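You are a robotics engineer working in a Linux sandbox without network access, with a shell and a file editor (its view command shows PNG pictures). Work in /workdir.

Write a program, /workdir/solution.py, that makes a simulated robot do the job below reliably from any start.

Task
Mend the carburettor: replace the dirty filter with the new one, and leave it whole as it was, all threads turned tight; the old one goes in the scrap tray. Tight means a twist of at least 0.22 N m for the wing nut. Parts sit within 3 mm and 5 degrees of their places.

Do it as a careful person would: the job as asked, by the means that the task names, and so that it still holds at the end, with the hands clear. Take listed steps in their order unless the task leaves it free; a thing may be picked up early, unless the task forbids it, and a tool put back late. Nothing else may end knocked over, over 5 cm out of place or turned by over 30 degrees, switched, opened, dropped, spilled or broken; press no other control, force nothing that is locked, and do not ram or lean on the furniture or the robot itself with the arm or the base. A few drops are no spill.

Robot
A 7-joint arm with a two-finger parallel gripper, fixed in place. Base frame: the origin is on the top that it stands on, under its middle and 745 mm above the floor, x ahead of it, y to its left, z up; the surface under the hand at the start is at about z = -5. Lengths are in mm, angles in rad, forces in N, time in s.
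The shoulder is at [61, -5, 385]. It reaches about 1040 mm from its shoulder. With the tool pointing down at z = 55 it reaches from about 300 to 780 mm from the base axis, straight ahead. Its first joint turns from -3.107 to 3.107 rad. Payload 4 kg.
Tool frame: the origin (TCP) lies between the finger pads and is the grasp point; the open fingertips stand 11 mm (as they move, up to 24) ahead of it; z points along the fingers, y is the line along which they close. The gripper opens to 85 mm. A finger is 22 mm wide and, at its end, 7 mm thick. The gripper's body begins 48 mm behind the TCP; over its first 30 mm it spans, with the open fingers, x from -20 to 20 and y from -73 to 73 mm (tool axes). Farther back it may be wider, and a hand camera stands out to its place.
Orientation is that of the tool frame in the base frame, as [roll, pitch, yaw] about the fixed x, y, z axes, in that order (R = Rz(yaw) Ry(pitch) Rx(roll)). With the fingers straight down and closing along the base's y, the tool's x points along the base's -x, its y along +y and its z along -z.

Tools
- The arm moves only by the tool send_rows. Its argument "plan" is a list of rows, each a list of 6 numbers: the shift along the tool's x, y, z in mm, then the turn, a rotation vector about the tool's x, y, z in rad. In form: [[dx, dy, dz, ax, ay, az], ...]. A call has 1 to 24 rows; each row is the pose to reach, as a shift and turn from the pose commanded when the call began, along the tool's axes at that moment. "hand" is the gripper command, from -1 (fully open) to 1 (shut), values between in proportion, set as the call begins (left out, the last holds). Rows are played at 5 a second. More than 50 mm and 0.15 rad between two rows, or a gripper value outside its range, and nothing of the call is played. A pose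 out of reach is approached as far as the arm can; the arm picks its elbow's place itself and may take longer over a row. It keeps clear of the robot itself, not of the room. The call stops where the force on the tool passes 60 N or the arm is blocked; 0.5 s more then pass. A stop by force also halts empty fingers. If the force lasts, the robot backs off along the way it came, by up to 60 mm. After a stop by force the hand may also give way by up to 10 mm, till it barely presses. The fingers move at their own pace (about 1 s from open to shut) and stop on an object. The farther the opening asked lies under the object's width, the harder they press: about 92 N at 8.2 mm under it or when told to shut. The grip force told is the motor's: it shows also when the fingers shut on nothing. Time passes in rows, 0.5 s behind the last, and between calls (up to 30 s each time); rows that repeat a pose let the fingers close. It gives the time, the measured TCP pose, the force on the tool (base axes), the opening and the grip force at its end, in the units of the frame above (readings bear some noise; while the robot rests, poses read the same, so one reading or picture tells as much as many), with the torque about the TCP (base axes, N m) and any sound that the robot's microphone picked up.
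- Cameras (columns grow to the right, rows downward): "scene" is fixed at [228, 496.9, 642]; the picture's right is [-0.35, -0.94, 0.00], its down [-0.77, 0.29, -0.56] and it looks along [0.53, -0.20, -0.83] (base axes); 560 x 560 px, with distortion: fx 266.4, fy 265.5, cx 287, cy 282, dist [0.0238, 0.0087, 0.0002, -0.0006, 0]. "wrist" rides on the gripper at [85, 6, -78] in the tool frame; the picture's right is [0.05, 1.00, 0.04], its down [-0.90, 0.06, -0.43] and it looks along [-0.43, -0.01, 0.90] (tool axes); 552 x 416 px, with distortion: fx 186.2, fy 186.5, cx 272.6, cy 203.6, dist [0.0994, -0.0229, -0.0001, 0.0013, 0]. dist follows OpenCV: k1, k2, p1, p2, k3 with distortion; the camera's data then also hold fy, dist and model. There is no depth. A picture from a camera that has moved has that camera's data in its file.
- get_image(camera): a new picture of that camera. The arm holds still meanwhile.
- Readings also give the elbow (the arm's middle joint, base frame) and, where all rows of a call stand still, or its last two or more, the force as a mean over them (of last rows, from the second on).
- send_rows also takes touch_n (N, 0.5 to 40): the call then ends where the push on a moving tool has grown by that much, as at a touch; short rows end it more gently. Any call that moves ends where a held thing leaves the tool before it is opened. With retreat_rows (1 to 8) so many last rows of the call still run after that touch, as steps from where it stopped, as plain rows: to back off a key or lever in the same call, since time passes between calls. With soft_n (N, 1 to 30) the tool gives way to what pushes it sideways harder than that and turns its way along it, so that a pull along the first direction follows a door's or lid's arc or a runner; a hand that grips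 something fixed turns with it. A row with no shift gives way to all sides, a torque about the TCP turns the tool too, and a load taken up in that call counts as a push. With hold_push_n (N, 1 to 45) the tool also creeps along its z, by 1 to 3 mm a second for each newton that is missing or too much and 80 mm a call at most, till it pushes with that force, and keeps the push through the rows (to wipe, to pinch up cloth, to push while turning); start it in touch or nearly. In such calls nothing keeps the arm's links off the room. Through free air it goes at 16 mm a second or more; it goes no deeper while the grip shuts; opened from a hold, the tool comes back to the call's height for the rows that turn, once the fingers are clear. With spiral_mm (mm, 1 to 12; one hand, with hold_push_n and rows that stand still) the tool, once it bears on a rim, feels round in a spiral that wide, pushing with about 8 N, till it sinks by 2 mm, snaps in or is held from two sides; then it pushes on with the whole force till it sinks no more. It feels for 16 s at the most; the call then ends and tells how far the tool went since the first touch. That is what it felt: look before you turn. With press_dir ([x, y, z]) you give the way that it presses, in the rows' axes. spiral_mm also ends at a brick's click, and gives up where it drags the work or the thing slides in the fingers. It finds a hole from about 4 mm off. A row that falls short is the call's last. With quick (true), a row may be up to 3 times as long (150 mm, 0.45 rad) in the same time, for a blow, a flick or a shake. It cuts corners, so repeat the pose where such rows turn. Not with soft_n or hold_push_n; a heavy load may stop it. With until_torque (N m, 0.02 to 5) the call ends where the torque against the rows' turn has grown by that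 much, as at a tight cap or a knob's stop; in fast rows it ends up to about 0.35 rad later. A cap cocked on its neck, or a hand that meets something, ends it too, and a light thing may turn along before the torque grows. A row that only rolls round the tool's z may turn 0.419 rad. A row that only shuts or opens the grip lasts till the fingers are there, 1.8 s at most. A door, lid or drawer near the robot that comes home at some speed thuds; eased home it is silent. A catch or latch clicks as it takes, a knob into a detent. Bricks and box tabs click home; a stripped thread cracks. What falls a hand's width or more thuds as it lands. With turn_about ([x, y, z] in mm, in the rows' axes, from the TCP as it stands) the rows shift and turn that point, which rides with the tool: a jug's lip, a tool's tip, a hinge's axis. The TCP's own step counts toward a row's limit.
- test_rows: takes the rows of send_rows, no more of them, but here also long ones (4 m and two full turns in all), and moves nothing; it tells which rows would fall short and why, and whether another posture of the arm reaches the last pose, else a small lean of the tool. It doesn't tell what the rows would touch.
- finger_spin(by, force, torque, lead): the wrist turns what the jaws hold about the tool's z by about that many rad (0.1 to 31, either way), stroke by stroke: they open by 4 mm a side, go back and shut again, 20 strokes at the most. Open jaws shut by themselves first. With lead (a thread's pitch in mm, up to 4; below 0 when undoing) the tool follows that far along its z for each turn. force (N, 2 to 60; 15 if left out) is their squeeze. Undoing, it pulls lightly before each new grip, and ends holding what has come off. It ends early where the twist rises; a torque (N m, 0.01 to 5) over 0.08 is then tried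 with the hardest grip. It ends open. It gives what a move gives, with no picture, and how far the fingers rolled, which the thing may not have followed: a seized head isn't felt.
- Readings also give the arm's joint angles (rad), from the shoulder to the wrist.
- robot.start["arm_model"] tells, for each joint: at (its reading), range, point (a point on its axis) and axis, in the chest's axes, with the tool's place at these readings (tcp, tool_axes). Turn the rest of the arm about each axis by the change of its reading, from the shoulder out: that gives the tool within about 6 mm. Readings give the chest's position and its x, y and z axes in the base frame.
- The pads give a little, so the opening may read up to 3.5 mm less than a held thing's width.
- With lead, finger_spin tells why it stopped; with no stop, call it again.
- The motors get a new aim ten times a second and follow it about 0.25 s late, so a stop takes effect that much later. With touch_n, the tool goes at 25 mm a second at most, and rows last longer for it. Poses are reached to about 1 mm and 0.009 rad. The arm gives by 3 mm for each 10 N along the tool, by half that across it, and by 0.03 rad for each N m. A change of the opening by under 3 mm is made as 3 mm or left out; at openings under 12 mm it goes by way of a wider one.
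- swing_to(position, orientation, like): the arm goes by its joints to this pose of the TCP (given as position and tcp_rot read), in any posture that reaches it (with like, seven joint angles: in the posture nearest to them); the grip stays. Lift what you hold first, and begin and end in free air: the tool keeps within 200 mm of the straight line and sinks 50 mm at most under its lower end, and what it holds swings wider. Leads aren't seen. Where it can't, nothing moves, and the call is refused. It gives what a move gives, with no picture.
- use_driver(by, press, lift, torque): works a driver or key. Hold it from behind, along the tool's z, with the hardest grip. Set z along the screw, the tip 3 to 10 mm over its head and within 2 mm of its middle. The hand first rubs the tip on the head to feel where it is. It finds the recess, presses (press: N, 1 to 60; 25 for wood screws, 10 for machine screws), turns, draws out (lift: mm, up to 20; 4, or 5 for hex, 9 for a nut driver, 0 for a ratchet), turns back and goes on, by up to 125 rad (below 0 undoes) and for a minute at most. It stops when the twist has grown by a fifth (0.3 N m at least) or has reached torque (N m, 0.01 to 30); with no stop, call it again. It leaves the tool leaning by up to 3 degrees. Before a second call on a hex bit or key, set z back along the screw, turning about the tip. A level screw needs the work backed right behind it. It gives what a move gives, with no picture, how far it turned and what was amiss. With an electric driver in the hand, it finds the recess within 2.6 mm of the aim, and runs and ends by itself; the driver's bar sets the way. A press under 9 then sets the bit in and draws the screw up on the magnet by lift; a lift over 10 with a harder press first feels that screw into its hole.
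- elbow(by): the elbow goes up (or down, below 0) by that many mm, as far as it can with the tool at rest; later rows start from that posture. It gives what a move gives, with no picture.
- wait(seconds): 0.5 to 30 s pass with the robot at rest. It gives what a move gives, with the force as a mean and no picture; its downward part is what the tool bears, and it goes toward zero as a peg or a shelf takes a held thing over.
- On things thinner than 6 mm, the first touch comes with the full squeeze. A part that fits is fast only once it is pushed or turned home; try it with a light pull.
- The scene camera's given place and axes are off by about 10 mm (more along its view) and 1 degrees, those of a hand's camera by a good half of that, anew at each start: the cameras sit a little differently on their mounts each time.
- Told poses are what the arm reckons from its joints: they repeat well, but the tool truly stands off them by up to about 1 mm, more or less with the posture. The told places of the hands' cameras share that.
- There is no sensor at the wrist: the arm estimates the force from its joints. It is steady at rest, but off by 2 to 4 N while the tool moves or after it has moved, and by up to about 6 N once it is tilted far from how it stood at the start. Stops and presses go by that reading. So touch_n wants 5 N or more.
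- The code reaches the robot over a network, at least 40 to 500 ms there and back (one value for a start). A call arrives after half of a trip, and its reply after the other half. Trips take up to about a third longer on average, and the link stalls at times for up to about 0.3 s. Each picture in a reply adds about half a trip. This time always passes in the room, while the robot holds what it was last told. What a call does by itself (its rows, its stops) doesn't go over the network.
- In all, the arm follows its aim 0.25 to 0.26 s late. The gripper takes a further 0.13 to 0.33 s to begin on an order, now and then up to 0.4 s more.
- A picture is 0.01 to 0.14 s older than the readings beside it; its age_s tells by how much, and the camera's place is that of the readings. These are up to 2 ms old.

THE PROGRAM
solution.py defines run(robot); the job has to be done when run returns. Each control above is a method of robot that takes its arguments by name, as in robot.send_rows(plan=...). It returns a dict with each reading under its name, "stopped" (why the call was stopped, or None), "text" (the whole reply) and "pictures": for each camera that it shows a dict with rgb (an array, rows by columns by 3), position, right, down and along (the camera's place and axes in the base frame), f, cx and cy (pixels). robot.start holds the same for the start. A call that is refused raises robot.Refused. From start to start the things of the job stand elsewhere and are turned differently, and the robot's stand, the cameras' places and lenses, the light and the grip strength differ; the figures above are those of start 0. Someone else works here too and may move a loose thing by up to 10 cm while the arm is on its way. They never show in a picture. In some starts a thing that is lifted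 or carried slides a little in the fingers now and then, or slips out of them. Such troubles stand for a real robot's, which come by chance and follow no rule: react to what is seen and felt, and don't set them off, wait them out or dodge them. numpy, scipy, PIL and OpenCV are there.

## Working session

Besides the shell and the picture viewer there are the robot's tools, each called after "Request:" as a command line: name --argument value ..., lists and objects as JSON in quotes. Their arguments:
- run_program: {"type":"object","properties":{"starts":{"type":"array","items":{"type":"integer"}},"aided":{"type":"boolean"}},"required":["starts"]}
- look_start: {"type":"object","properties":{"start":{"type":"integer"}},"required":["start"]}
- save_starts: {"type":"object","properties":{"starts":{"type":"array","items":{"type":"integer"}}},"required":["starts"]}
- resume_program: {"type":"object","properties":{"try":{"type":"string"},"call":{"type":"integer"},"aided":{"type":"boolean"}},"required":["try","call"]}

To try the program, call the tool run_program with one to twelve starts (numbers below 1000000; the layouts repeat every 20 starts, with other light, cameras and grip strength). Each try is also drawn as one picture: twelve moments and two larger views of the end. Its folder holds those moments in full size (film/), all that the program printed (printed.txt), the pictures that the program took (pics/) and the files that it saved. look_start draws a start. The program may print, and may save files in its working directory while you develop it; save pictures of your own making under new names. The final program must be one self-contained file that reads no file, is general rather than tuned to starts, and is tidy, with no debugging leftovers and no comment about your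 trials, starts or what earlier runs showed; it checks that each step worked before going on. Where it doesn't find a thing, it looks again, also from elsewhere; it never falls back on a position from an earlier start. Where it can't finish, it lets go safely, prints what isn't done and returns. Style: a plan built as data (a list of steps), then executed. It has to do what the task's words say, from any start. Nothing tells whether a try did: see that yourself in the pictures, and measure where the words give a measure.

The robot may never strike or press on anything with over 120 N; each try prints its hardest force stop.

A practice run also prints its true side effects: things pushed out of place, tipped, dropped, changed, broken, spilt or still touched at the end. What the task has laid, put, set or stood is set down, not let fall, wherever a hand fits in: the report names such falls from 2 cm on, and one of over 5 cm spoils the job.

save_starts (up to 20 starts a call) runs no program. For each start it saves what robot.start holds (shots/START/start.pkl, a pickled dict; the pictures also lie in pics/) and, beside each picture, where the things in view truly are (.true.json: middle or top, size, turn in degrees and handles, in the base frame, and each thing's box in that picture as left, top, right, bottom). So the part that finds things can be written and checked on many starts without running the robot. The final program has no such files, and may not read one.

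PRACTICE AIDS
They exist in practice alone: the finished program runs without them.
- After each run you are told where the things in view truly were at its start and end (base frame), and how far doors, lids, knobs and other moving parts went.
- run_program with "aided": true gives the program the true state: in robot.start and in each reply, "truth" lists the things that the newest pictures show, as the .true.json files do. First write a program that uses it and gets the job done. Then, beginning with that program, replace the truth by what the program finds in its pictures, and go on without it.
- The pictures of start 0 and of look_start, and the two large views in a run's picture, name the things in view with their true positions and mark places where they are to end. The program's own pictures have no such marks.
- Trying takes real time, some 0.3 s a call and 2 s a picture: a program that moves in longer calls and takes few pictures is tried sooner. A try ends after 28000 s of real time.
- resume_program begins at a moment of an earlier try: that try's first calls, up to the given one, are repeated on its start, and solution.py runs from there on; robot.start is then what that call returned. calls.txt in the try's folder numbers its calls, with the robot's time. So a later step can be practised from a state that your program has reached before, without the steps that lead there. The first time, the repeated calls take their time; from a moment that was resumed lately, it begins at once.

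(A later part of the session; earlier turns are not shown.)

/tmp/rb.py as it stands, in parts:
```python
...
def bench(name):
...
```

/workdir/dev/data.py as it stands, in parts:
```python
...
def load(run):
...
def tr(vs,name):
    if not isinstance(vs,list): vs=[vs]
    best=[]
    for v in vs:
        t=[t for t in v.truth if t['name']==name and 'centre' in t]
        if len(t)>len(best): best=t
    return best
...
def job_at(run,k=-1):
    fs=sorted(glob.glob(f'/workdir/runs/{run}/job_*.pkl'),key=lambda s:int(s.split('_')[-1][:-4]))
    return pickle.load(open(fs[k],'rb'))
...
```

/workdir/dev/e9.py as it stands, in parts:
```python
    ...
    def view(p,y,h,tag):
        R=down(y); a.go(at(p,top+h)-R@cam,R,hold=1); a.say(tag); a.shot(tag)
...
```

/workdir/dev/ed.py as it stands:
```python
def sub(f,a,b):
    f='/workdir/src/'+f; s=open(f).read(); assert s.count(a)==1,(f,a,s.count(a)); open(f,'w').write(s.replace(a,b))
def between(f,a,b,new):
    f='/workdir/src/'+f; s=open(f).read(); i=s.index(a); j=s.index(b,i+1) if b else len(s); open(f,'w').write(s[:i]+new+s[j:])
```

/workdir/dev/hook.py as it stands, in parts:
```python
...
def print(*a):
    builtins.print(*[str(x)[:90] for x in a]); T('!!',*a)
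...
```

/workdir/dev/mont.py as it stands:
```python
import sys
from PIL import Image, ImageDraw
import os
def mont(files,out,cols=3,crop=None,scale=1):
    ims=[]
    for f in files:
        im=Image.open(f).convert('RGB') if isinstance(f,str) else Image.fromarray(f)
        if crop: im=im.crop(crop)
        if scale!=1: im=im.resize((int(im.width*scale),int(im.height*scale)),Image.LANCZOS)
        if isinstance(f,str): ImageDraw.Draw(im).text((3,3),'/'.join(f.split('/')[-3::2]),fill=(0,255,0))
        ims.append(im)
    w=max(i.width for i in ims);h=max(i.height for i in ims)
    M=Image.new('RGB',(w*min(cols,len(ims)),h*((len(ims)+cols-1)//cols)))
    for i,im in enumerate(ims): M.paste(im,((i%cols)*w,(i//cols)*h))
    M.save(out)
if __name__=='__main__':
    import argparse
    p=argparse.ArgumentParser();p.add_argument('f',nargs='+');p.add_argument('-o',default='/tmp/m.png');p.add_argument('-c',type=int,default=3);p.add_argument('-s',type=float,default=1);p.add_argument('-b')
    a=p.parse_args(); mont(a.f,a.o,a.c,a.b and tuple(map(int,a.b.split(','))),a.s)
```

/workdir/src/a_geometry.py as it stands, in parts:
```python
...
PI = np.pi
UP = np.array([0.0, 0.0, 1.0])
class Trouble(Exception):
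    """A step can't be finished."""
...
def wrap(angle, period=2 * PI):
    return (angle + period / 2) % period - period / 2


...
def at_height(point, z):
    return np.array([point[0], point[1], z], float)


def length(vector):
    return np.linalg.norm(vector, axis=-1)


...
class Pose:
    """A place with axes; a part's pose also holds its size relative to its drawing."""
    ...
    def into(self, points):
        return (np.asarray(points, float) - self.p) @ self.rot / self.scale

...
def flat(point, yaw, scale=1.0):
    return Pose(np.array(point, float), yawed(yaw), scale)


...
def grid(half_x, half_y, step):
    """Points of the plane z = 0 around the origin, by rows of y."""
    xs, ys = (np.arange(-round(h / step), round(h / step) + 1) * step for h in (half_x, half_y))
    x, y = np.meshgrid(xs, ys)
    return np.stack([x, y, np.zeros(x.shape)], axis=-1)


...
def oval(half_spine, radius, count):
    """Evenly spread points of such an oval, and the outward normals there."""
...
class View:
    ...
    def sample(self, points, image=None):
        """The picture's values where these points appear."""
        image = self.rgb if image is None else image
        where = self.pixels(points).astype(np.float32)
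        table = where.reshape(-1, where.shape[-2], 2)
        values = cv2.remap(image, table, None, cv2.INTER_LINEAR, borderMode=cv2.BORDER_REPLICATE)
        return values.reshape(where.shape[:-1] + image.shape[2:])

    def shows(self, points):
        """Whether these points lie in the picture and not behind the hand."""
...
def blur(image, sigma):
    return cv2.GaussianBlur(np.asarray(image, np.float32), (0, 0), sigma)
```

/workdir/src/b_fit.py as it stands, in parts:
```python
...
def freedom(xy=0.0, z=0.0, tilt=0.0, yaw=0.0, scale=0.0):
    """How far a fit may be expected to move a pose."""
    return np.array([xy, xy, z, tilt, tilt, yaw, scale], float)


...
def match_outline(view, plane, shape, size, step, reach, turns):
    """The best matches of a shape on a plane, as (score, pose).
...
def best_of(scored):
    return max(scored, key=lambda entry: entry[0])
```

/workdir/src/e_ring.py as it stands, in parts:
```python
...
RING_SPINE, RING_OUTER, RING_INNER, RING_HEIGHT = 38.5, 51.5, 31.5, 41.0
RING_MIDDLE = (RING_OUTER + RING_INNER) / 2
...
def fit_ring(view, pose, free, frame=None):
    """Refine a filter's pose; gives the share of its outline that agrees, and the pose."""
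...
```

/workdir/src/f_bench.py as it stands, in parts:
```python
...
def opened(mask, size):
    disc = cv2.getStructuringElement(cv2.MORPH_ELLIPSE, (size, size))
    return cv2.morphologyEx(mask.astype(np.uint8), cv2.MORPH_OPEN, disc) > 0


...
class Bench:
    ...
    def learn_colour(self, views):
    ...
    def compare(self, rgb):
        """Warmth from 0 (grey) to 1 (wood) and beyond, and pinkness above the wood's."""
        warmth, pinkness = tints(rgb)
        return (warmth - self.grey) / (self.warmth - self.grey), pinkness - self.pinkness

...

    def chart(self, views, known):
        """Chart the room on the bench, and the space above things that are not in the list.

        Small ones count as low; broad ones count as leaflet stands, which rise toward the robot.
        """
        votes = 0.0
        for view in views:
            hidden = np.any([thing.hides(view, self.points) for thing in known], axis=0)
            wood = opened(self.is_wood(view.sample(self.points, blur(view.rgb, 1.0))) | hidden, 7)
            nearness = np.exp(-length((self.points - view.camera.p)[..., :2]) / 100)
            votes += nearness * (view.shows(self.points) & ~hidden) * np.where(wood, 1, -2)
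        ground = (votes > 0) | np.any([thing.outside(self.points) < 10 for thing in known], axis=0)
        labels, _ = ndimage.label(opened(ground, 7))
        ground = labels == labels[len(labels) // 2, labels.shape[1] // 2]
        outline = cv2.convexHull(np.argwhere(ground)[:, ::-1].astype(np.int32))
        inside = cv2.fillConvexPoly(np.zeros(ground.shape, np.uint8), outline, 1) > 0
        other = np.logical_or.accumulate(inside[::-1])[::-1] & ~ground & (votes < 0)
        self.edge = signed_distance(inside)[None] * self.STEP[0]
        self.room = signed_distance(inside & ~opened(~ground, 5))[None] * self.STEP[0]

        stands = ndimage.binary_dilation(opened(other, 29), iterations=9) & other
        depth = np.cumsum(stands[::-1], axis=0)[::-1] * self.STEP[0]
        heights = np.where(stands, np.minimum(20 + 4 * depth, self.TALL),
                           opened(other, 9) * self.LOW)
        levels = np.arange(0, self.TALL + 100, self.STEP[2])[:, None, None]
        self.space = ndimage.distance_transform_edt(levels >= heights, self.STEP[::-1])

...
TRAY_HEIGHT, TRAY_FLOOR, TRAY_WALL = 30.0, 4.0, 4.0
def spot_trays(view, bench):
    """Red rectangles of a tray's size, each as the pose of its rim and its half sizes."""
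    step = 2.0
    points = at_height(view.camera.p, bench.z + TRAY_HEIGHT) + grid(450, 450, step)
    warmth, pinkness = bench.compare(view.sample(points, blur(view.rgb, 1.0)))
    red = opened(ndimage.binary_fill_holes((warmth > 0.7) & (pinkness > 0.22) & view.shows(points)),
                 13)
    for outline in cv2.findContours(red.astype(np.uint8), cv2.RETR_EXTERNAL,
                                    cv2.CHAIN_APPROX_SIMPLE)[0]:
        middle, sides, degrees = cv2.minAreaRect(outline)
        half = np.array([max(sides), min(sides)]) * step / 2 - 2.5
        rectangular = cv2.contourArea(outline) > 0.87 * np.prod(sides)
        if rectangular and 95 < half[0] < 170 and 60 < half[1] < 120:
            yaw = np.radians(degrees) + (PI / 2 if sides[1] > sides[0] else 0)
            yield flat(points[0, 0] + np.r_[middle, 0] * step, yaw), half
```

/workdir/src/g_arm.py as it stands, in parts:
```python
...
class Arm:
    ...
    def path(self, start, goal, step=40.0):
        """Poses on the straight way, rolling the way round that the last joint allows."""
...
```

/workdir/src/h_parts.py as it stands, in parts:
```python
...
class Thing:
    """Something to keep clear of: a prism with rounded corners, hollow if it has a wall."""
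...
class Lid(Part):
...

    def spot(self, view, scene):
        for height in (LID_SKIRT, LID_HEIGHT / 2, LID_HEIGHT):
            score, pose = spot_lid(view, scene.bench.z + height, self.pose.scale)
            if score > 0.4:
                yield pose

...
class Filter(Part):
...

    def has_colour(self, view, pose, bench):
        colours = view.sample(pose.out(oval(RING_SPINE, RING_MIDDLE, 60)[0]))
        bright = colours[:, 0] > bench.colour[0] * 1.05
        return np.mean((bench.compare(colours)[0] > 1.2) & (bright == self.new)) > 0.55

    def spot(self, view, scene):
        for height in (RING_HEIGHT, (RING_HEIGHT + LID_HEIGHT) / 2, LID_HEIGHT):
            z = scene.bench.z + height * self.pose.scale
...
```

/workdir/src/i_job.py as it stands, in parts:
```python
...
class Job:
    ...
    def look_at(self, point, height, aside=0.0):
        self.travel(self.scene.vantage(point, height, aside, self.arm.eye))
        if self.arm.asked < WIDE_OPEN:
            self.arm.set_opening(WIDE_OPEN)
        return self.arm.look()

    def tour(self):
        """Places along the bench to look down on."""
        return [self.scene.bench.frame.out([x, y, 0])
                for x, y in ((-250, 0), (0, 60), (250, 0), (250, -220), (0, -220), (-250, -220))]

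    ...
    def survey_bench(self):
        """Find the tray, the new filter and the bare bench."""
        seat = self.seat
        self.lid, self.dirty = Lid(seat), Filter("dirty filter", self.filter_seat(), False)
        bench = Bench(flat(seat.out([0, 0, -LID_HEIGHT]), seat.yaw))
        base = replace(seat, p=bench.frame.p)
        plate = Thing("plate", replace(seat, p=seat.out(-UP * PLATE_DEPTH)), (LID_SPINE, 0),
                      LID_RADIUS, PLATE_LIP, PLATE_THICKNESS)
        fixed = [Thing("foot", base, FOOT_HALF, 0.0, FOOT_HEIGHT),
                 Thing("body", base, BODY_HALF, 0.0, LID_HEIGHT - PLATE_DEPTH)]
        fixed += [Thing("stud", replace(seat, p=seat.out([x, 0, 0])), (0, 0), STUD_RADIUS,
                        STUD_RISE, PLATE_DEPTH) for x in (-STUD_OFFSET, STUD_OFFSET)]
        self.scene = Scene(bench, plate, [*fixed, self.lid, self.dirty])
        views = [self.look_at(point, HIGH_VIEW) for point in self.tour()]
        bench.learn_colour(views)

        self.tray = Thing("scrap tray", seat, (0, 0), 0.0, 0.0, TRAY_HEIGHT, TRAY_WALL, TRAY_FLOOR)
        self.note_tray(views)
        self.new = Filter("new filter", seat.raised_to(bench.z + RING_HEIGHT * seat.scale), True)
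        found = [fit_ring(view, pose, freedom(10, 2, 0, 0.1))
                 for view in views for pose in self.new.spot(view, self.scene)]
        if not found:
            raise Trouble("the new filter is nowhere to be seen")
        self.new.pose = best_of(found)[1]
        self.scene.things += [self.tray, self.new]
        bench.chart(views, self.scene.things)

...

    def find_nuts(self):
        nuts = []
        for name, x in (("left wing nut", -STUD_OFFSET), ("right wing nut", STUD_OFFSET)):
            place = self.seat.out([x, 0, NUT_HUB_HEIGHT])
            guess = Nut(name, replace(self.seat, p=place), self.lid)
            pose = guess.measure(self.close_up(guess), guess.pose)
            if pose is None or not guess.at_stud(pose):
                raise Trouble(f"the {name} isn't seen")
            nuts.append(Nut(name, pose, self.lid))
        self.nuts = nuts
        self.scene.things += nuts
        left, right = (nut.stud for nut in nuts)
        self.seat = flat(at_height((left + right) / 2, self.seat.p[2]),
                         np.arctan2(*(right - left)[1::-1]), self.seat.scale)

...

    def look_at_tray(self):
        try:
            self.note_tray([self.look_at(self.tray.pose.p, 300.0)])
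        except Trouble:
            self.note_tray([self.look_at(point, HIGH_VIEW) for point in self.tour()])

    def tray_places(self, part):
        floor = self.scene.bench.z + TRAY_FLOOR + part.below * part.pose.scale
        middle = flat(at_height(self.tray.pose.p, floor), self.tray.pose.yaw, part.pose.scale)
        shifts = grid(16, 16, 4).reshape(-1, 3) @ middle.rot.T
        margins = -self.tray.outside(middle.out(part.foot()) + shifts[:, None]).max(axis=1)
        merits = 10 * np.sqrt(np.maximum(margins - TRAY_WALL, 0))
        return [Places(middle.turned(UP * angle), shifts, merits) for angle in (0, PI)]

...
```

View /tmp/m.png

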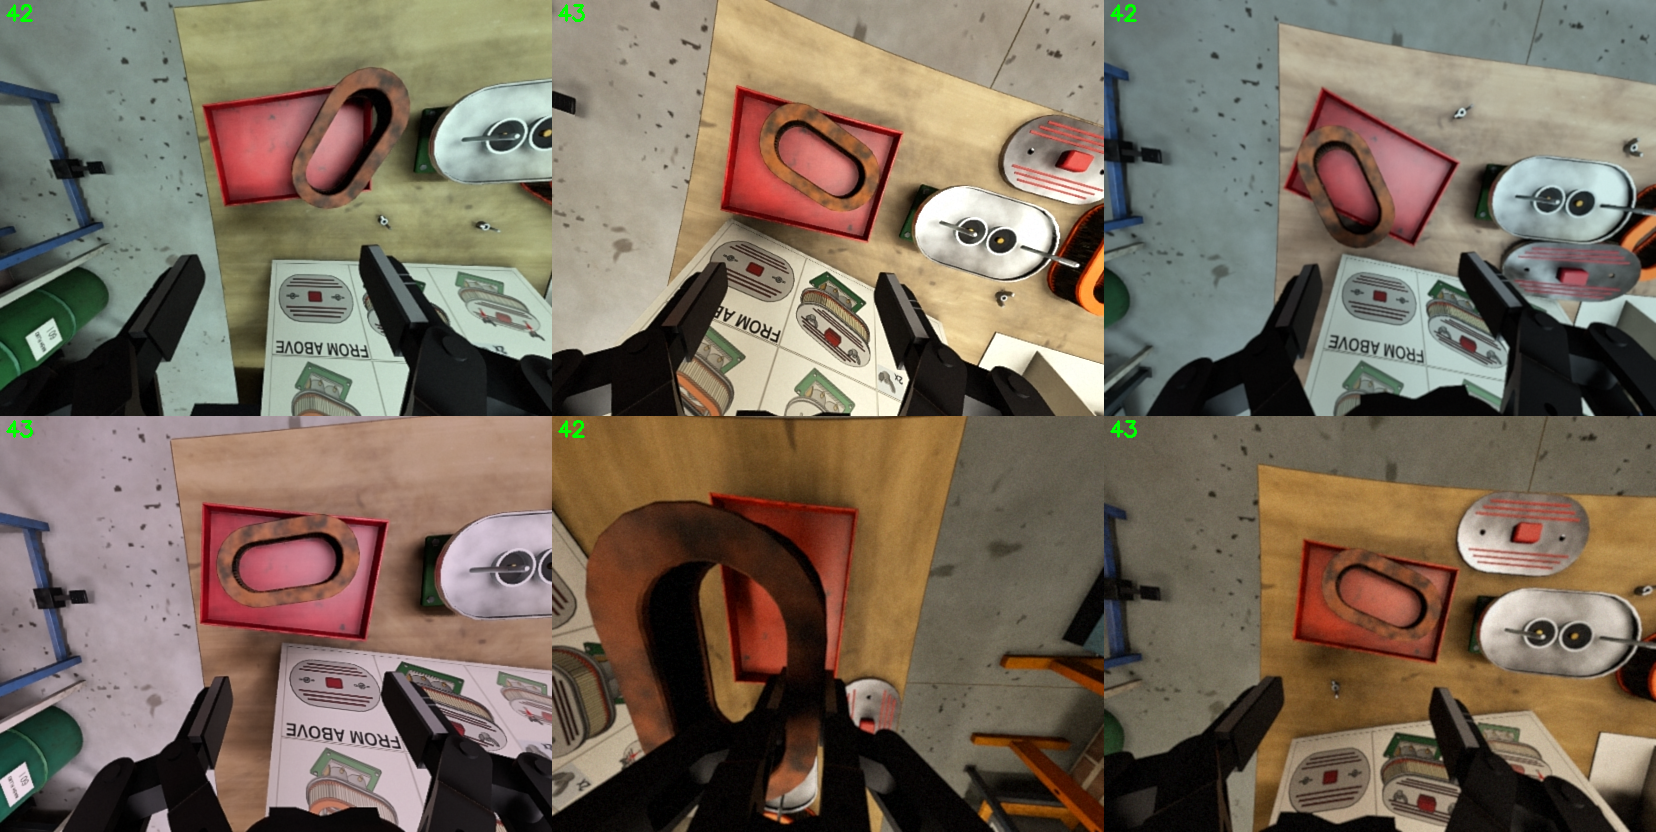

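```bash
cd /workdir && cat > /tmp/v3.py <<'EOF'
import sys,time; sys.path.insert(0,'/workdir/dev')
from data import *
def is_red(bench,rgb):
    warmth,pinkness=bench.compare(rgb); return (warmth>0.7)&(pinkness>0.22)
def match_tray(view, bench, half):
    def shape(points):
        return np.min(half - np.abs(points[..., :2]), axis=-1)
    below = Pose(at_height(view.camera.p, bench.z + TRAY_HEIGHT))
    out=[]
    for score,pose in match_outline(view, below, shape, length(half)+8, 3.0, 200, np.arange(60)*PI/60):
        red=is_red(bench,view.sample(pose.out(grid(*(half-6),6))))
        out.append((score,red.mean(),pose))
    return out
for r in sorted(glob.glob('/workdir/runs/02[456]_*')):
    vs=load(r)
    j=job_at(r.split('/')[-1],4); b=j.scene.bench
    for i,v in enumerate(vs):
        if 'look_at_tray' in v.tag and length((v.camera.p-j.tray.pose.p)[:2])<120:
            t0=time.time(); f=match_tray(v,b,j.tray.half); t=tr(v,'scrap tray')
            t=t[0] if t else None
            s,red,p=f[0]
            print(r[-11:],i,'%.2fs'%(time.time()-t0),'%.2f red %.2f'%(s,red),(p.p[:2]-t['centre'][:2]) if t else None,'%.1f'%np.degrees(wrap(p.yaw-np.radians(t['yaw']),PI/2)) if t else '','| next',' '.join('%.2f/%.2f'%x[:2] for x in f[1:3]))
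            if i>60 and '026' in r: break
EOF
python3 /tmp/v3.py
```

```text
024_start20 35 0.27s 0.87 red 1.00 [-1.68 -0.15] 1.0 | next 0.46/0.81 0.39/0.30
024_start20 44 0.25s 0.87 red 0.73 [-3.09  2.02] 1.0 | next 0.46/0.56 0.43/0.61
024_start21 36 0.26s 0.85 red 0.98 [ 0.71 -0.35] -0.0 | next 0.69/0.93 0.44/0.81
024_start21 45 0.25s 0.84 red 0.95 [-0.19 -0.75] -0.0 | next 0.69/0.90 0.47/0.80
024_start22 38 0.28s 0.82 red 0.71 [-0.47  0.34] 0.0 | next 0.62/0.61 0.46/0.35
024_start22 47 0.29s 0.81 red 0.79 [1.04 0.15] 0.0 | next 0.48/0.42 0.42/0.52
024_start23 35 0.25s 0.87 red 0.94 [0.59 1.65] 0.0 | next 0.67/0.89 0.41/0.63
024_start23 44 0.25s 0.84 red 0.99 [-0.11  1.77] 0.0 | next 0.66/0.94 0.49/0.83
024_start24 36 0.25s 0.90 red 1.00 [1.37 1.21] 0.0 | next 0.76/0.95 0.45/0.81
024_start24 45 0.26s 0.90 red 1.00 [0.25 0.85] 0.0 | next 0.75/0.95 0.45/0.80
024_start25 35 0.26s 0.85 red 1.00 [ 0.96 -1.37] 1.0 | next 0.45/0.80 0.41/0.04
024_start25 44 0.25s 0.85 red 0.97 [ 3.13 -1.84] 1.0 | next 0.48/0.78 0.44/0.80
024_start26 36 0.26s 0.79 red 0.87 [ 0.56 -1.48] 1.0 | next 0.50/0.01 0.42/0.01
024_start26 45 0.25s 0.80 red 0.74 [ 1.99 -1.26] 1.0 | next 0.49/0.01 0.49/0.01
024_start27 38 0.24s 0.85 red 1.00 [1.54 0.12] -1.0 | next 0.57/0.88 0.43/0.79
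024_start27 47 0.23s 0.82 red 0.97 [-0.15 -1.08] -1.0 | next 0.46/0.77 0.44/0.86
024_start28 36 0.24s 0.87 red 1.00 [ 1.29 -0.92] 0.0 | next 0.49/0.83 0.45/0.82
024_start28 45 0.24s 0.87 red 1.00 [ 0.89 -1.11] 0.0 | next 0.52/0.85 0.50/0.82
024_start29 37 0.26s 0.84 red 1.00 [ 0.73 -0.25] 1.0 | next 0.47/0.82 0.44/0.85
024_start29 46 0.26s 0.86 red 0.99 [ 2.22 -0.05] 1.0 | next 0.47/0.83 0.43/0.64
025_start30 35 0.25s 0.87 red 1.00 [0.04 1.31] -1.0 | next 0.72/0.94 0.63/0.88
025_start30 44 0.24s 0.88 red 0.75 [0.45 0.14] -1.0 | next 0.71/0.70 0.47/0.61
025_start31 38 0.26s 0.73 red 1.00 [0.68 1.7 ] 0.0 | next 0.53/0.93 0.43/0.80
025_start31 47 0.26s 0.69 red 0.99 [0.86 0.61] 0.0 | next 0.52/0.92 0.43/0.75
025_start32 38 0.24s 0.88 red 1.00 [2.97 3.9 ] 0.0 | next 0.45/0.84 0.39/0.74
025_start32 47 0.24s 0.87 red 0.78 [1.53 1.92] 0.0 | next 0.47/0.65 0.44/0.59
025_start33 39 0.26s 0.78 red 1.00 [-0.54  0.54] 1.0 | next 0.42/0.80 0.34/0.65
025_start33 48 0.26s 0.78 red 0.99 [-0.14  0.63] 1.0 | next 0.40/0.81 0.40/0.81
025_start34 39 0.25s 0.86 red 1.00 [ 0.04 -0.5 ] -0.0 | next 0.70/0.95 0.53/0.88
025_start34 48 0.26s 0.85 red 0.93 [-1.42  0.17] -0.0 | next 0.71/0.88 0.56/0.81
025_start35 36 0.25s 0.88 red 1.00 [0.8  0.76] 1.0 | next 0.42/0.86 0.40/0.81
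025_start35 46 0.25s 0.87 red 0.74 [ 0.14 -0.68] 1.0 | next 0.42/0.60 0.42/0.49
025_start36 35 0.24s 0.86 red 1.00 [1.47 1.34] 1.0 | next 0.46/0.85 0.40/0.65
025_start36 44 0.24s 0.85 red 0.78 [0.46 1.64] 1.0 | next 0.49/0.66 0.45/0.58
025_start37 38 0.23s 0.85 red 1.00 [1.06 1.09] 0.0 | next 0.40/0.81 0.36/0.79
025_start37 47 0.24s 0.85 red 1.00 [-0.04  1.68] 0.0 | next 0.41/0.80 0.40/0.79
025_start38 38 0.24s 0.85 red 1.00 [-0.97  1.1 ] 1.0 | next 0.37/0.83 0.33/0.58
025_start38 47 0.24s 0.85 red 0.70 [-0.89  0.39] 1.0 | next 0.42/0.59 0.40/0.57
025_start39 36 0.24s 0.88 red 1.00 [-0.19  1.65] -1.0 | next 0.48/0.80 0.45/0.80
025_start39 45 0.24s 0.90 red 0.97 [-0.27  0.54] -1.0 | next 0.53/0.78 0.47/0.78
026_start41 36 0.24s 0.86 red 1.00 [0.65 0.22] -0.0 | next 0.70/0.95 0.45/0.85
026_start41 42 0.24s 0.61 red 1.00 [ 0.85 -0.28] -0.0 | next 0.52/0.94 0.42/0.58
026_start41 43 0.24s 0.63 red 1.00 [ 2.11 -0.78] -0.0 | next 0.48/0.94 0.37/0.58
026_start41 49 0.24s 0.61 red 1.00 [ 0.47 -3.36] -0.0 | next 0.52/0.94 0.41/0.58
026_start41 50 0.25s 0.63 red 1.00 [ 1.12 -1.16] -0.0 | next 0.49/0.94 0.36/0.59
026_start41 56 0.24s 0.61 red 1.00 [ 0.67 -0.93] -0.0 | next 0.52/0.93 0.42/0.58
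026_start41 57 0.25s 0.61 red 1.00 [ 3.61 -1.83] -0.0 | next 0.47/0.94 0.36/0.59
026_start41 63 0.24s 0.60 red 1.00 [ 0.52 -0.16] -0.0 | next 0.51/0.94 0.42/0.59
026_start43 35 0.24s 0.78 red 1.00 [0.26 1.81] 0.0 | next 0.62/0.95 0.58/0.89
026_start43 42 0.24s 0.77 red 0.82 [-1.05 -0.69] 0.0 | next 0.62/0.77 0.46/0.66
026_start45 36 0.26s 0.81 red 1.00 [1.57 0.54] 1.0 | next 0.65/0.95 0.46/0.05
026_start45 43 0.25s 0.77 red 0.75 [-0.53  1.23] 1.0 | next 0.46/0.64 0.45/0.03
026_start45 44 0.25s 0.77 red 0.77 [-0.69 -0.38] 1.0 | next 0.48/0.66 0.41/0.66
026_start47 36 0.23s 0.73 red 1.00 [0.9  0.97] -1.0 | next 0.40/0.79 0.38/0.86
026_start47 43 0.23s 0.73 red 0.98 [1.99 0.39] -1.0 | next 0.42/0.60 0.41/0.78
026_start47 59 0.23s 0.72 red 0.98 [ 3.5  -0.13] -1.0 | next 0.41/0.59 0.38/0.85
026_start47 75 0.24s 0.74 red 0.97 [2.91 3.15] -1.0 | next 0.42/0.60 0.40/0.84
026_start52 37 0.24s 0.88 red 1.00 [ 1.27 -0.02] 0.0 | next 0.47/0.85 0.41/0.70
026_start52 43 0.25s 0.88 red 1.00 [ 1.19 -0.14] 0.0 | next 0.41/0.70 0.40/0.76
026_start52 55 0.24s 0.88 red 0.98 [2.69 0.08] 0.0 | next 0.47/0.82 0.44/0.74
026_start54 36 0.25s 0.80 red 1.00 [2.22 2.14] -0.0 | next 0.68/0.93 0.57/0.90
026_start54 43 0.24s 0.76 red 0.99 [0.8  2.13] -0.0 | next 0.64/0.92 0.55/0.87
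026_start56 36 0.25s 0.83 red 1.00 [0.06 3.01] 1.0 | next 0.45/0.85 0.40/0.74
026_start56 43 0.25s 0.84 red 0.77 [0.25 2.82] 1.0 | next 0.48/0.67 0.47/0.69
026_start56 44 0.24s 0.83 red 0.78 [0.94 2.73] 1.0 | next 0.48/0.67 0.46/0.69
026_start56 50 0.25s 0.83 red 0.77 [-0.26  2.9 ] -2.0 | next 0.47/0.67 0.47/0.67
026_start56 51 0.25s 0.83 red 0.79 [-1.57  3.31] -2.0 | next 0.50/0.67 0.48/0.64
026_start56 57 0.24s 0.83 red 0.77 [0.05 2.9 ] 1.0 | next 0.48/0.67 0.47/0.67
026_start56 58 0.24s 0.84 red 0.79 [-1.87  3.21] -2.0 | next 0.50/0.67 0.47/0.63
026_start56 64 0.23s 0.83 red 0.77 [0.36 0.9 ] -2.0 | next 0.49/0.66 0.48/0.69
026_start58 35 0.24s 0.85 red 1.00 [-0.45  2.34] 1.0 | next 0.39/0.80 0.37/0.58
026_start58 42 0.23s 0.75 red 0.79 [1.45 2.34] 1.0 | next 0.38/0.48 0.35/0.52
026_start58 43 0.24s 0.73 red 0.81 [2.54 2.7 ] 1.0 | next 0.37/0.49 0.37/0.53
026_start58 49 0.23s 0.75 red 0.78 [-0.32  2.14] 1.0 | next 0.39/0.47 0.36/0.51
026_start58 50 0.24s 0.73 red 0.80 [0.15 3.59] 1.0 | next 0.37/0.48 0.36/0.53
026_start58 56 0.23s 0.74 red 0.78 [2.18 4.38] 1.0 | next 0.40/0.48 0.35/0.52
026_start58 57 0.24s 0.74 red 0.80 [2.04 3.19] 1.0 | next 0.37/0.52 0.36/0.48
026_start58 63 0.24s 0.74 red 0.78 [0.18 1.66] 1.0 | next 0.39/0.48 0.35/0.51
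```

```bash
cd /workdir && cat > /tmp/v4.py <<'EOF'
import sys,time; sys.path.insert(0,'/workdir/dev')
from data import *
for r in sorted(glob.glob('/workdir/runs/02[456]_*')):
    vs=load(r)
    j=job_at(r.split('/')[-1],4); b=j.scene.bench
    t=tr(vs,'scrap tray')[0]
    sv=[v for v in vs if 'survey' in v.tag]
    print(r[-11:],t['size'],t['foot_top_z'],'z %.1f'%b.z,'s %.3f'%j.seat.scale,j.tray.half*2,[len(list(spot_trays(v,b))) for v in sv], b.frame.into(j.tray.pose.p))
EOF
python3 /tmp/v4.py
```

```text
024_start20 [237.0, 153.0, 32.0] [-5.0, 26.0] z -6.6 s 0.997 [237.44 151.89] [1, 1, 0, 0, 0, 0] [-244.49   11.37   30.  ]
024_start21 [239.0, 154.0, 32.0] [-6.0, 27.0] z -7.0 s 0.989 [239.72 154.93] [1, 0, 0, 0, 1, 1] [-266.      3.65   30.  ]
024_start22 [249.0, 169.0, 31.0] [-9.0, 22.0] z -9.1 s 1.005 [250.58 170.61] [1, 1, 0, 0, 0, 0] [-257.88   33.49   30.  ]
024_start23 [248.0, 156.0, 28.0] [-8.0, 20.0] z -8.8 s 0.971 [246.84 155.55] [1, 0, 0, 0, 1, 0] [-260.6    -1.84   30.  ]
024_start24 [246.0, 165.0, 32.0] [-10.0, 22.0] z -10.2 s 0.989 [246.03 165.56] [1, 0, 0, 0, 1, 0] [-265.72   -5.34   30.  ]
024_start25 [245.0, 166.0, 30.0] [-6.0, 25.0] z -4.6 s 1.031 [243.71 164.74] [1, 0, 0, 0, 1, 0] [-265.67    7.13   30.  ]
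024_start26 [238.0, 171.0, 29.0] [-2.0, 27.0] z -2.4 s 1.033 [238.01 170.73] [1, 0, 0, 0, 1, 0] [-233.94   34.86   30.  ]
024_start27 [230.0, 149.0, 31.0] [-9.0, 22.0] z -8.2 s 0.983 [230.41 149.96] [1, 1, 0, 0, 1, 1] [-234.97   15.36   30.  ]
024_start28 [238.0, 151.0, 32.0] [-1.0, 32.0] z -0.8 s 1.010 [240.28 152.17] [1, 0, 0, 0, 1, 1] [-234.36   12.74   30.  ]
024_start29 [251.0, 172.0, 32.0] [-7.0, 25.0] z -6.8 s 1.007 [249.56 171.11] [1, 0, 0, 0, 1, 1] [-238.53    0.63   30.  ]
025_start30 [239.0, 172.0, 28.0] [-4.0, 25.0] z -4.2 s 1.022 [235.17 168.67] [1, 1, 0, 0, 1, 0] [-269.56   19.56   30.  ]
025_start31 [244.0, 169.0, 28.0] [-4.0, 25.0] z -4.4 s 1.033 [248.18 171.95] [1, 0, 0, 0, 0, 1] [-231.61   27.47   30.  ]
025_start32 [233.0, 169.0, 32.0] [-10.0, 22.0] z -10.6 s 1.013 [234.36 167.97] [1, 0, 0, 0, 1, 0] [-227.82   25.39   30.  ]
025_start33 [259.0, 164.0, 28.0] [-6.0, 22.0] z -7.0 s 1.024 [260.22 164.94] [1, 0, 0, 0, 1, 1] [-241.7    20.84   30.  ]
025_start34 [253.0, 157.0, 29.0] [-7.0, 22.0] z -8.0 s 1.008 [251.65 155.91] [1, 0, 0, 0, 1, 0] [-257.82   -6.23   30.  ]
025_start35 [245.0, 167.0, 31.0] [-1.0, 30.0] z -1.9 s 1.020 [245.19 167.58] [1, 0, 0, 0, 1, 1] [-252.17    5.15   30.  ]
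025_start36 [233.0, 169.0, 30.0] [-6.0, 25.0] z -6.5 s 0.979 [232.05 168.48] [1, 1, 0, 0, 1, 0] [-244.65   11.08   30.  ]
025_start37 [231.0, 159.0, 32.0] [-4.0, 29.0] z -4.3 s 1.017 [233.51 161.31] [1, 1, 0, 0, 1, 1] [-240.4    29.81   30.  ]
025_start38 [235.0, 160.0, 28.0] [-5.0, 23.0] z -5.5 s 1.013 [232.98 159.47] [1, 1, 0, 0, 0, 1] [-264.34    5.06   30.  ]
025_start39 [222.0, 161.0, 31.0] [-8.0, 23.0] z -8.4 s 0.982 [221.87 160.45] [1, 0, 0, 0, 1, 1] [-244.67   21.34   30.  ]
026_start41 [239.0, 154.0, 32.0] [-6.0, 27.0] z -6.6 s 0.987 [240.89 156.13] [1, 0, 0, 0, 1, 0] [-266.23    4.1    30.  ]
026_start43 [248.0, 156.0, 28.0] [-8.0, 20.0] z -7.9 s 0.971 [247.35 155.36] [1, 0, 0, 0, 1, 1] [-259.22   -0.88   30.  ]
026_start45 [245.0, 166.0, 30.0] [-6.0, 25.0] z -6.5 s 1.033 [245.62 167.09] [1, 0, 0, 0, 1, 1] [-265.82    6.51   30.  ]
026_start47 [230.0, 149.0, 31.0] [-9.0, 22.0] z -9.3 s 0.987 [231. 149.] [1, 0, 0, 0, 1, 1] [-234.36   17.06   30.  ]
026_start52 [233.0, 169.0, 32.0] [-10.0, 22.0] z -10.2 s 1.011 [234.43 168.47] [1, 1, 0, 0, 1, 0] [-225.79   24.89   30.  ]
026_start54 [253.0, 157.0, 29.0] [-7.0, 22.0] z -7.1 s 1.001 [251.86 156.89] [1, 0, 0, 0, 1, 1] [-258.54   -5.02   30.  ]
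026_start56 [233.0, 169.0, 30.0] [-6.0, 25.0] z -7.2 s 0.981 [232.87 169.27] [1, 1, 0, 0, 0, 0] [-244.39   10.55   30.  ]
026_start58 [235.0, 160.0, 28.0] [-5.0, 23.0] z -5.9 s 1.014 [233.44 160.7 ] [1, 0, 0, 0, 1, 1] [-264.02    6.65   30.  ]
```

```bash
cd /workdir && cat > /tmp/e1.py <<'EOF'
import sys; sys.path.insert(0,'/workdir/dev')
from ed import *
sub('f_bench.py','''    def chart(self, views, known):''','''    def is_red(self, rgb):
        warmth, pinkness = self.compare(rgb)
        return (warmth > 0.7) & (pinkness > 0.22)

    def chart(self, views, known):''')
sub('f_bench.py','''    warmth, pinkness = bench.compare(view.sample(points, blur(view.rgb, 1.0)))
    red = opened(ndimage.binary_fill_holes((warmth > 0.7) & (pinkness > 0.22) & view.shows(points)),
                 13)
    for outline in cv2.findContours(red.astype(np.uint8), cv2.RETR_EXTERNAL,
                                    cv2.CHAIN_APPROX_SIMPLE)[0]:''','''    red = bench.is_red(view.sample(points, blur(view.rgb, 1.0))) & view.shows(points)
    red = opened(ndimage.binary_fill_holes(red), 13).astype(np.uint8)
    for outline in cv2.findContours(red, cv2.RETR_EXTERNAL, cv2.CHAIN_APPROX_SIMPLE)[0]:''')
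sub('f_bench.py','''            yield flat(points[0, 0] + np.r_[middle, 0] * step, yaw), half
''','''            yield flat(points[0, 0] + np.r_[middle, 0] * step, yaw), half


def match_tray(view, bench, half):
    """The pose of the rim of a tray of known size, even if something lies across it; or None."""
    def shape(points):
        return np.min(half - np.abs(points[..., :2]), axis=-1)

    below, size = Pose(at_height(view.camera.p, bench.z + TRAY_HEIGHT)), length(half) + 8
    score, pose = match_outline(view, below, shape, size, 3.0, 200, np.arange(60) * PI / 60)[0]
    _, pose = match_outline(view, pose, shape, size, 2.0, 4, np.arange(-3, 4) * 0.01)[0]
    red = bench.is_red(view.sample(pose.out(grid(*(half - 6), 6))))
    return pose if score > 0.52 and red.mean() > 0.45 else None
''')
between('i_job.py','''        self.tray = Thing("scrap tray"''','''    def find_nuts(self):''','''        self.find_tray(views)
        self.find_new_filter(views)
        self.scene.things += [self.tray, self.new]
        bench.chart(views, self.scene.things)

    def find_tray(self, views):
        """Take the tray's outline from the picture that shows it most nearly from above."""
        found = [(-length((pose.p - view.camera.p)[:2]), pose, half)
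                 for view in views for pose, half in spot_trays(view, self.scene.bench)]
        if not found:
            raise Trouble("the scrap tray is nowhere to be seen")
        _, pose, half = best_of(found)
        self.tray = Thing("scrap tray", pose, half, 0.0, 0.0, TRAY_HEIGHT, TRAY_WALL, TRAY_FLOOR)

    def find_new_filter(self, views):
        self.new = Filter("new filter", self.seat, True)
        found = [fit_ring(view, pose, freedom(10, 2, 0, 0.1))
                 for view in views for pose in self.new.spot(view, self.scene)]
        share, self.new.pose = best_of(found + [(0.0, self.seat)])
        if share < 0.5:
            raise Trouble("the new filter is nowhere to be seen")

''')
between('i_job.py','''    def look_at_tray(self):''','''    def tray_places(self, part):''','''    def look_at_tray(self):
        for point in [self.tray.pose.p, *self.tour()]:
            pose = match_tray(self.look_at(point, 300.0), self.scene.bench, self.tray.half)
            if pose:
                self.tray.pose = pose
                return
        raise Trouble("the scrap tray is nowhere to be seen")

''')
sub('i_job.py','''        bench.learn_colour(views)

        self.find_tray''','''        bench.learn_colour(views)
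        self.find_tray''')
between('h_parts.py','''    def has_colour(self, view, pose, bench):''','''    def spot(self, view, scene):''','''    def has_colour(self, view, pose, bench):
        """Both filters are of a warm colour: the new one brighter than wood, the old one not."""
        colours = view.sample(pose.out(oval(RING_SPINE, RING_MIDDLE, 60)[0]))
        bright = np.median(colours[:, 0]) > bench.colour[0] * 1.07
        return np.mean(bench.compare(colours)[0] > 0.8) > 0.6 and bright == self.new

''')
EOF
python3 /tmp/e1.py; cat > /tmp/v5.py <<'EOF'
import sys,time; sys.path.insert(0,'/workdir/dev')
from data import *
for r in sorted(glob.glob('/workdir/runs/02[23456]_*')):
    vs=load(r)
    try: j=job_at(r.split('/')[-1],4); b=j.scene.bench
    except Exception: continue
    t=tr(vs,'new filter')[0]
    sv=[v for v in vs if 'survey' in v.tag]
    f=[fit_ring(v,p,freedom(10,2,0,0.1)) for v in sv for p in j.new.spot(v,j.scene)]
    f.sort(key=lambda e:-e[0])
    d=lambda p:length(p.p-UP*20-t['centre'])
    print(r[-11:],' '.join('%.2f:%d'%(s,d(p)) for s,p in f[:3]),'| false',' '.join('%.2f:%d'%(s,d(p)) for s,p in f if d(p)>15)[:30])
EOF
python3 /tmp/v5.py
```

```text
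/022_start1 0.96:1 0.93:1 0.90:2 | false 0.43:46 0.41:30 0.40:91 0.39:4
022_start12 0.92:1 0.86:1 0.61:3 | false 0.36:426 0.33:41 0.33:420 0.31
022_start17 0.92:2 0.89:3 0.79:2 | false 0.39:541 0.38:51 0.35:86 0.35:
022_start19 0.99:3 0.95:1 0.92:2 | false 0.39:47 0.36:43 0.36:373 0.34:
/022_start4 1.00:3 1.00:2 0.98:1 | false 0.48:26 0.39:102 0.36:43 0.30:
/022_start6 0.98:1 0.96:1 0.96:2 | false 0.38:357 0.36:41 0.34:41 0.34:
023_start11 0.95:1 0.94:0 0.85:1 | false 0.41:50 0.37:58 0.36:36 0.31:3
023_start14 0.98:3 0.90:2 0.90:1 | false 0.67:36 0.58:525 0.50:453 0.38
023_start16 1.00:4 0.95:2 0.93:3 | false 0.70:27 0.37:37 0.36:48 0.23:4
/023_start2 0.99:3 0.97:3 0.95:3 | false 0.38:47 0.38:37 0.33:36 0.31:9
/023_start5 0.98:1 0.95:2 0.84:0 | false 0.39:442 0.38:50 0.36:46 0.36:
/023_start8 0.95:4 0.91:0 0.87:1 | false 0.38:50 0.37:87 0.33:41 0.32:3
024_start20 0.97:4 0.95:3 0.95:2 | false 0.55:35 0.41:443 0.39:52 0.33:
024_start21 0.97:3 0.96:1 0.93:2 | false 0.42:38 0.41:428 0.38:360 0.36
024_start22 0.99:2 0.99:2 0.97:2 | false 0.36:48 0.33:38 0.31:38 0.31:8
024_start23 0.95:3 0.88:1 0.83:3 | false 0.46:51 0.37:364 0.34:38 0.33:
024_start24 0.92:0 0.88:2 0.86:3 | false 0.40:49 0.36:50 0.34:37 0.31:9
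024_start25 0.94:0 0.92:1 0.69:3 | false 0.43:48 0.37:48 0.33:40 0.27:9
024_start26 0.73:2 0.67:4 0.60:3 | false 0.29:53 0.27:90 0.26:48 0.23:4
024_start27 0.88:2 0.87:2 0.54:2 | false 0.41:29 0.38:492 0.31:495 0.29
024_start28 0.77:0 0.73:3 0.68:3 | false 0.38:43 0.36:416 0.35:352 0.33
024_start29 0.97:1 0.95:2 0.95:3 | false 0.44:55 0.41:48 0.34:94 0.31:3
025_start30 0.99:2 0.99:0 0.90:2 | false 0.46:97 0.41:46 0.36:40 0.35:3
025_start31 0.90:1 0.85:4 0.72:2 | false 0.43:33 0.42:50 0.36:439 0.33:
025_start32 0.99:4 0.98:3 0.97:7 | false 0.37:50 0.32:35 0.29:50 0.22:8
025_start33 0.98:3 0.97:0 0.92:1 | false 0.37:420 0.36:420 0.34:493 0.3
025_start34 0.97:1 0.97:3 0.97:1 | false 0.42:53 0.33:33 0.33:47 0.31:8
025_start35 1.00:1 0.98:2 0.96:2 | false 0.40:46 0.37:47 0.32:86 0.31:4
025_start36 0.98:5 0.98:1 0.95:2 | false 0.41:46 0.38:48 0.34:32 0.32:7
025_start37 0.95:1 0.89:1 0.77:2 | false 0.38:48 0.35:543 0.35:545 0.34
025_start38 1.00:3 0.96:3 0.88:1 | false 0.42:37 0.33:486 0.29:49 0.29:
025_start39 0.93:0 0.92:3 0.84:1 | false 0.46:26 0.42:36 0.40:52 0.35:8
026_start41 0.94:1 0.92:1 0.90:1 | false 0.41:440 0.40:44 0.39:29 0.38:
026_start43 0.92:1 0.87:1 0.72:1 | false 0.61:37 0.39:48 0.32:35 0.31:3
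026_start45 0.99:3 0.94:2 0.82:2 | false 0.36:43 0.35:52 0.32:38 0.31:4
026_start47 0.96:3 0.96:2 0.90:1 | false 0.48:433 0.47:490 0.41:26 0.39
026_start52 0.93:2 0.92:4 0.89:2 | false 0.41:36 0.34:51 0.31:36 0.29:9
026_start54 0.91:4 0.91:2 0.89:3 | false 0.70:36 0.38:527 0.36:27 0.35:
026_start56 0.96:3 0.95:1 0.95:5 | false 0.39:46 0.37:84 0.35:33 0.32:3
026_start58 0.91:3 0.88:2 0.85:4 | false 0.46:25 0.38:52 0.38:20 0.33:3
```

```bash
cd /workdir && cat > /tmp/v6.py <<'EOF'
import sys,time; sys.path.insert(0,'/workdir/dev')
from data import *
for r in sorted(glob.glob('/workdir/runs/02[456]_*')):
    vs=load(r)
    j=job_at(r.split('/')[-1],4); b=j.scene.bench
    n=0
    for i,v in enumerate(vs):
        if v.camera.p[2]<270 or 'survey' in v.tag or i<34: continue
        t=tr(v,'dirty filter')
        if not t or length((v.camera.p-t[0]['centre'])[:2])>150: continue
        t=t[0]
        ps=list(j.dirty.spot(v,j.scene))
        f=[fit_ring(v,p,freedom(10,10,0.1,0.1)) for p in ps]
        d=lambda p:length(p.p-p.rot[:,2]*20-t['centre'])
        print(r[-11:],i,'tilt',t['tilt'],'z',t['centre'][2],' '.join('%d>%.2f:%d'%(d(q),s,d(p)) for q,(s,p) in zip(ps,f)))
        n+=1
        if n>2: break
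EOF
python3 /tmp/v6.py
```

```text
024_start20 36 tilt 0 z 88.0 239>0.57:248 201>0.55:219 4>1.00:2
024_start20 44 tilt 0 z 20.0 5>0.95:2 34>0.58:33 72>0.59:79
024_start21 37 tilt 0 z 86.0 34>0.47:20 4>0.98:1
024_start21 45 tilt 0 z 20.0 6>0.99:3 34>0.53:32 71>0.59:77
024_start22 39 tilt 0 z 85.0 203>0.64:206 5>1.00:0
024_start22 47 tilt 0 z 17.0 5>0.99:1 36>0.45:38 73>0.51:77
024_start23 36 tilt 0 z 82.0 37>0.47:25 4>0.97:0
024_start23 44 tilt 0 z 17.0 6>0.98:2 33>0.56:34 70>0.53:76
024_start24 37 tilt 0 z 83.0 37>0.45:20 4>1.00:0
024_start24 45 tilt 0 z 16.0 5>0.97:2 34>0.52:45 71>0.44:80
024_start25 36 tilt 0 z 90.0 33>0.51:20 8>0.99:2
024_start25 41 tilt 1 z 164.0 156>0.54:181 138>0.37:122 69>0.52:80
024_start25 44 tilt 0 z 21.0 4>0.95:2 37>0.51:36 78>0.54:81
024_start26 37 tilt 0 z 94.0 177>0.30:192 35>0.50:20 6>0.99:0
024_start26 45 tilt 0 z 24.0 4>0.95:1 36>0.54:30 78>0.62:81
024_start27 39 tilt 0 z 83.0 232>0.53:246 36>0.50:18 5>1.00:0
024_start27 47 tilt 0 z 17.0 5>0.85:2 34>0.49:35 71>0.51:86
024_start28 37 tilt 0 z 93.0 37>0.44:25 6>1.00:0
024_start28 45 tilt 0 z 25.0 4>0.82:2 37>0.50:38 76>0.57:74
024_start29 38 tilt 0 z 87.0 35>0.55:21 6>0.99:0
024_start29 46 tilt 0 z 19.0 5>0.99:1 36>0.51:39 73>0.45:74
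025_start30 36 tilt 0 z 91.0 34>0.37:30 6>0.99:0
025_start30 44 tilt 0 z 22.0 4>0.99:1 36>0.56:35 76>0.50:78
025_start31 39 tilt 0 z 93.0 35>0.47:22 5>0.95:1
025_start31 47 tilt 0 z 22.0 4>0.91:2 38>0.45:31 77>0.35:67
025_start32 39 tilt 0 z 84.0 34>0.54:21 6>0.99:1
025_start32 47 tilt 0 z 16.0 5>0.95:3 35>0.51:38 74>0.51:82
025_start33 40 tilt 0 z 89.0 225>0.47:229 195>0.45:198 5>0.99:1
025_start33 48 tilt 0 z 20.0 5>0.99:1 36>0.59:35 78>0.49:84
025_start34 40 tilt 0 z 86.0 254>0.54:274 220>0.51:204 6>0.99:0
025_start34 48 tilt 0 z 19.0 5>0.96:2 35>0.56:36 73>0.58:80
025_start35 37 tilt 0 z 94.0 36>0.58:20 5>0.99:0
025_start35 46 tilt 0 z 25.0 5>0.96:2 36>0.57:36 74>0.47:80
025_start36 36 tilt 0 z 86.0 235>0.67:255 35>0.59:21 4>0.97:1
025_start36 44 tilt 0 z 20.0 6>0.99:3 33>0.54:34 70>0.54:82
025_start37 39 tilt 0 z 91.0 5>0.99:0
025_start37 47 tilt 0 z 23.0 5>0.97:3 35>0.46:30 74>0.59:81
025_start38 39 tilt 0 z 89.0 205>0.42:239 181>0.39:200 6>0.99:0
025_start38 44 tilt 1 z 163.0 151>0.30:123 111>0.60:92 70>0.34:60
025_start38 47 tilt 0 z 21.0 5>0.94:2 35>0.53:30 74>0.52:81
025_start39 37 tilt 0 z 84.0 35>0.49:21 4>1.00:1
025_start39 45 tilt 0 z 18.0 6>0.95:3 33>0.53:26 71>0.46:81
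026_start41 37 tilt 0 z 86.0 35>0.50:22 4>0.98:1
026_start41 42 tilt 0 z 48.0 34>0.62:18 4>0.98:3 80>0.41:79
026_start41 43 tilt 0 z 48.0 36>0.53:27 5>0.90:4 44>0.49:39
026_start43 36 tilt 0 z 82.0 36>0.47:24 5>0.97:0
026_start43 40 tilt 0 z 160.0 189>0.36:170 111>0.43:114 72>0.40:70
026_start43 42 tilt 0 z 17.0 5>0.88:3 34>0.50:38 71>0.55:76
026_start45 37 tilt 0 z 90.0 35>0.54:23 7>1.00:1
026_start45 41 tilt 0 z 174.0 209>0.29:199 119>0.41:127 77>0.41:78
026_start45 43 tilt 0 z 21.0 5>0.96:2 36>0.47:36 76>0.47:77
026_start47 34 tilt 0 z 83.0 207>0.41:210 37>0.49:31 6>0.86:2
026_start47 37 tilt 0 z 83.0 233>0.46:248 34>0.31:29 5>0.91:1
026_start47 43 tilt 0 z 17.0 6>0.86:5 34>0.47:32 71>0.51:69
026_start52 38 tilt 0 z 84.0 35>0.55:21 6>1.00:0
026_start52 44 tilt 2 z 91.0 226>0.42:220 43>0.46:25 1>0.96:1
026_start52 45 tilt 2 z 91.0 230>0.52:237 199>0.47:199 1>0.94:0
026_start54 34 tilt 0 z 86.0 252>0.50:262 41>0.38:50 9>0.95:2
026_start54 37 tilt 0 z 86.0 37>0.42:25 5>0.98:0
026_start54 43 tilt 0 z 19.0 5>0.90:2 36>0.39:31 76>0.40:75
026_start56 37 tilt 0 z 86.0 234>0.55:248 203>0.61:217 3>0.99:2
026_start56 43 tilt 0 z 20.0 6>0.98:4 33>0.41:38 71>0.37:75
026_start56 44 tilt 0 z 20.0 7>0.93:5 32>0.60:22 72>0.36:75
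026_start58 36 tilt 0 z 89.0 38>0.43:25 5>0.99:0
026_start58 42 tilt 12 z 37.0 23>0.94:3 21>0.57:30 75>0.39:77
026_start58 43 tilt 12 z 37.0 22>0.82:3 19>0.86:2 72>0.43:85
```

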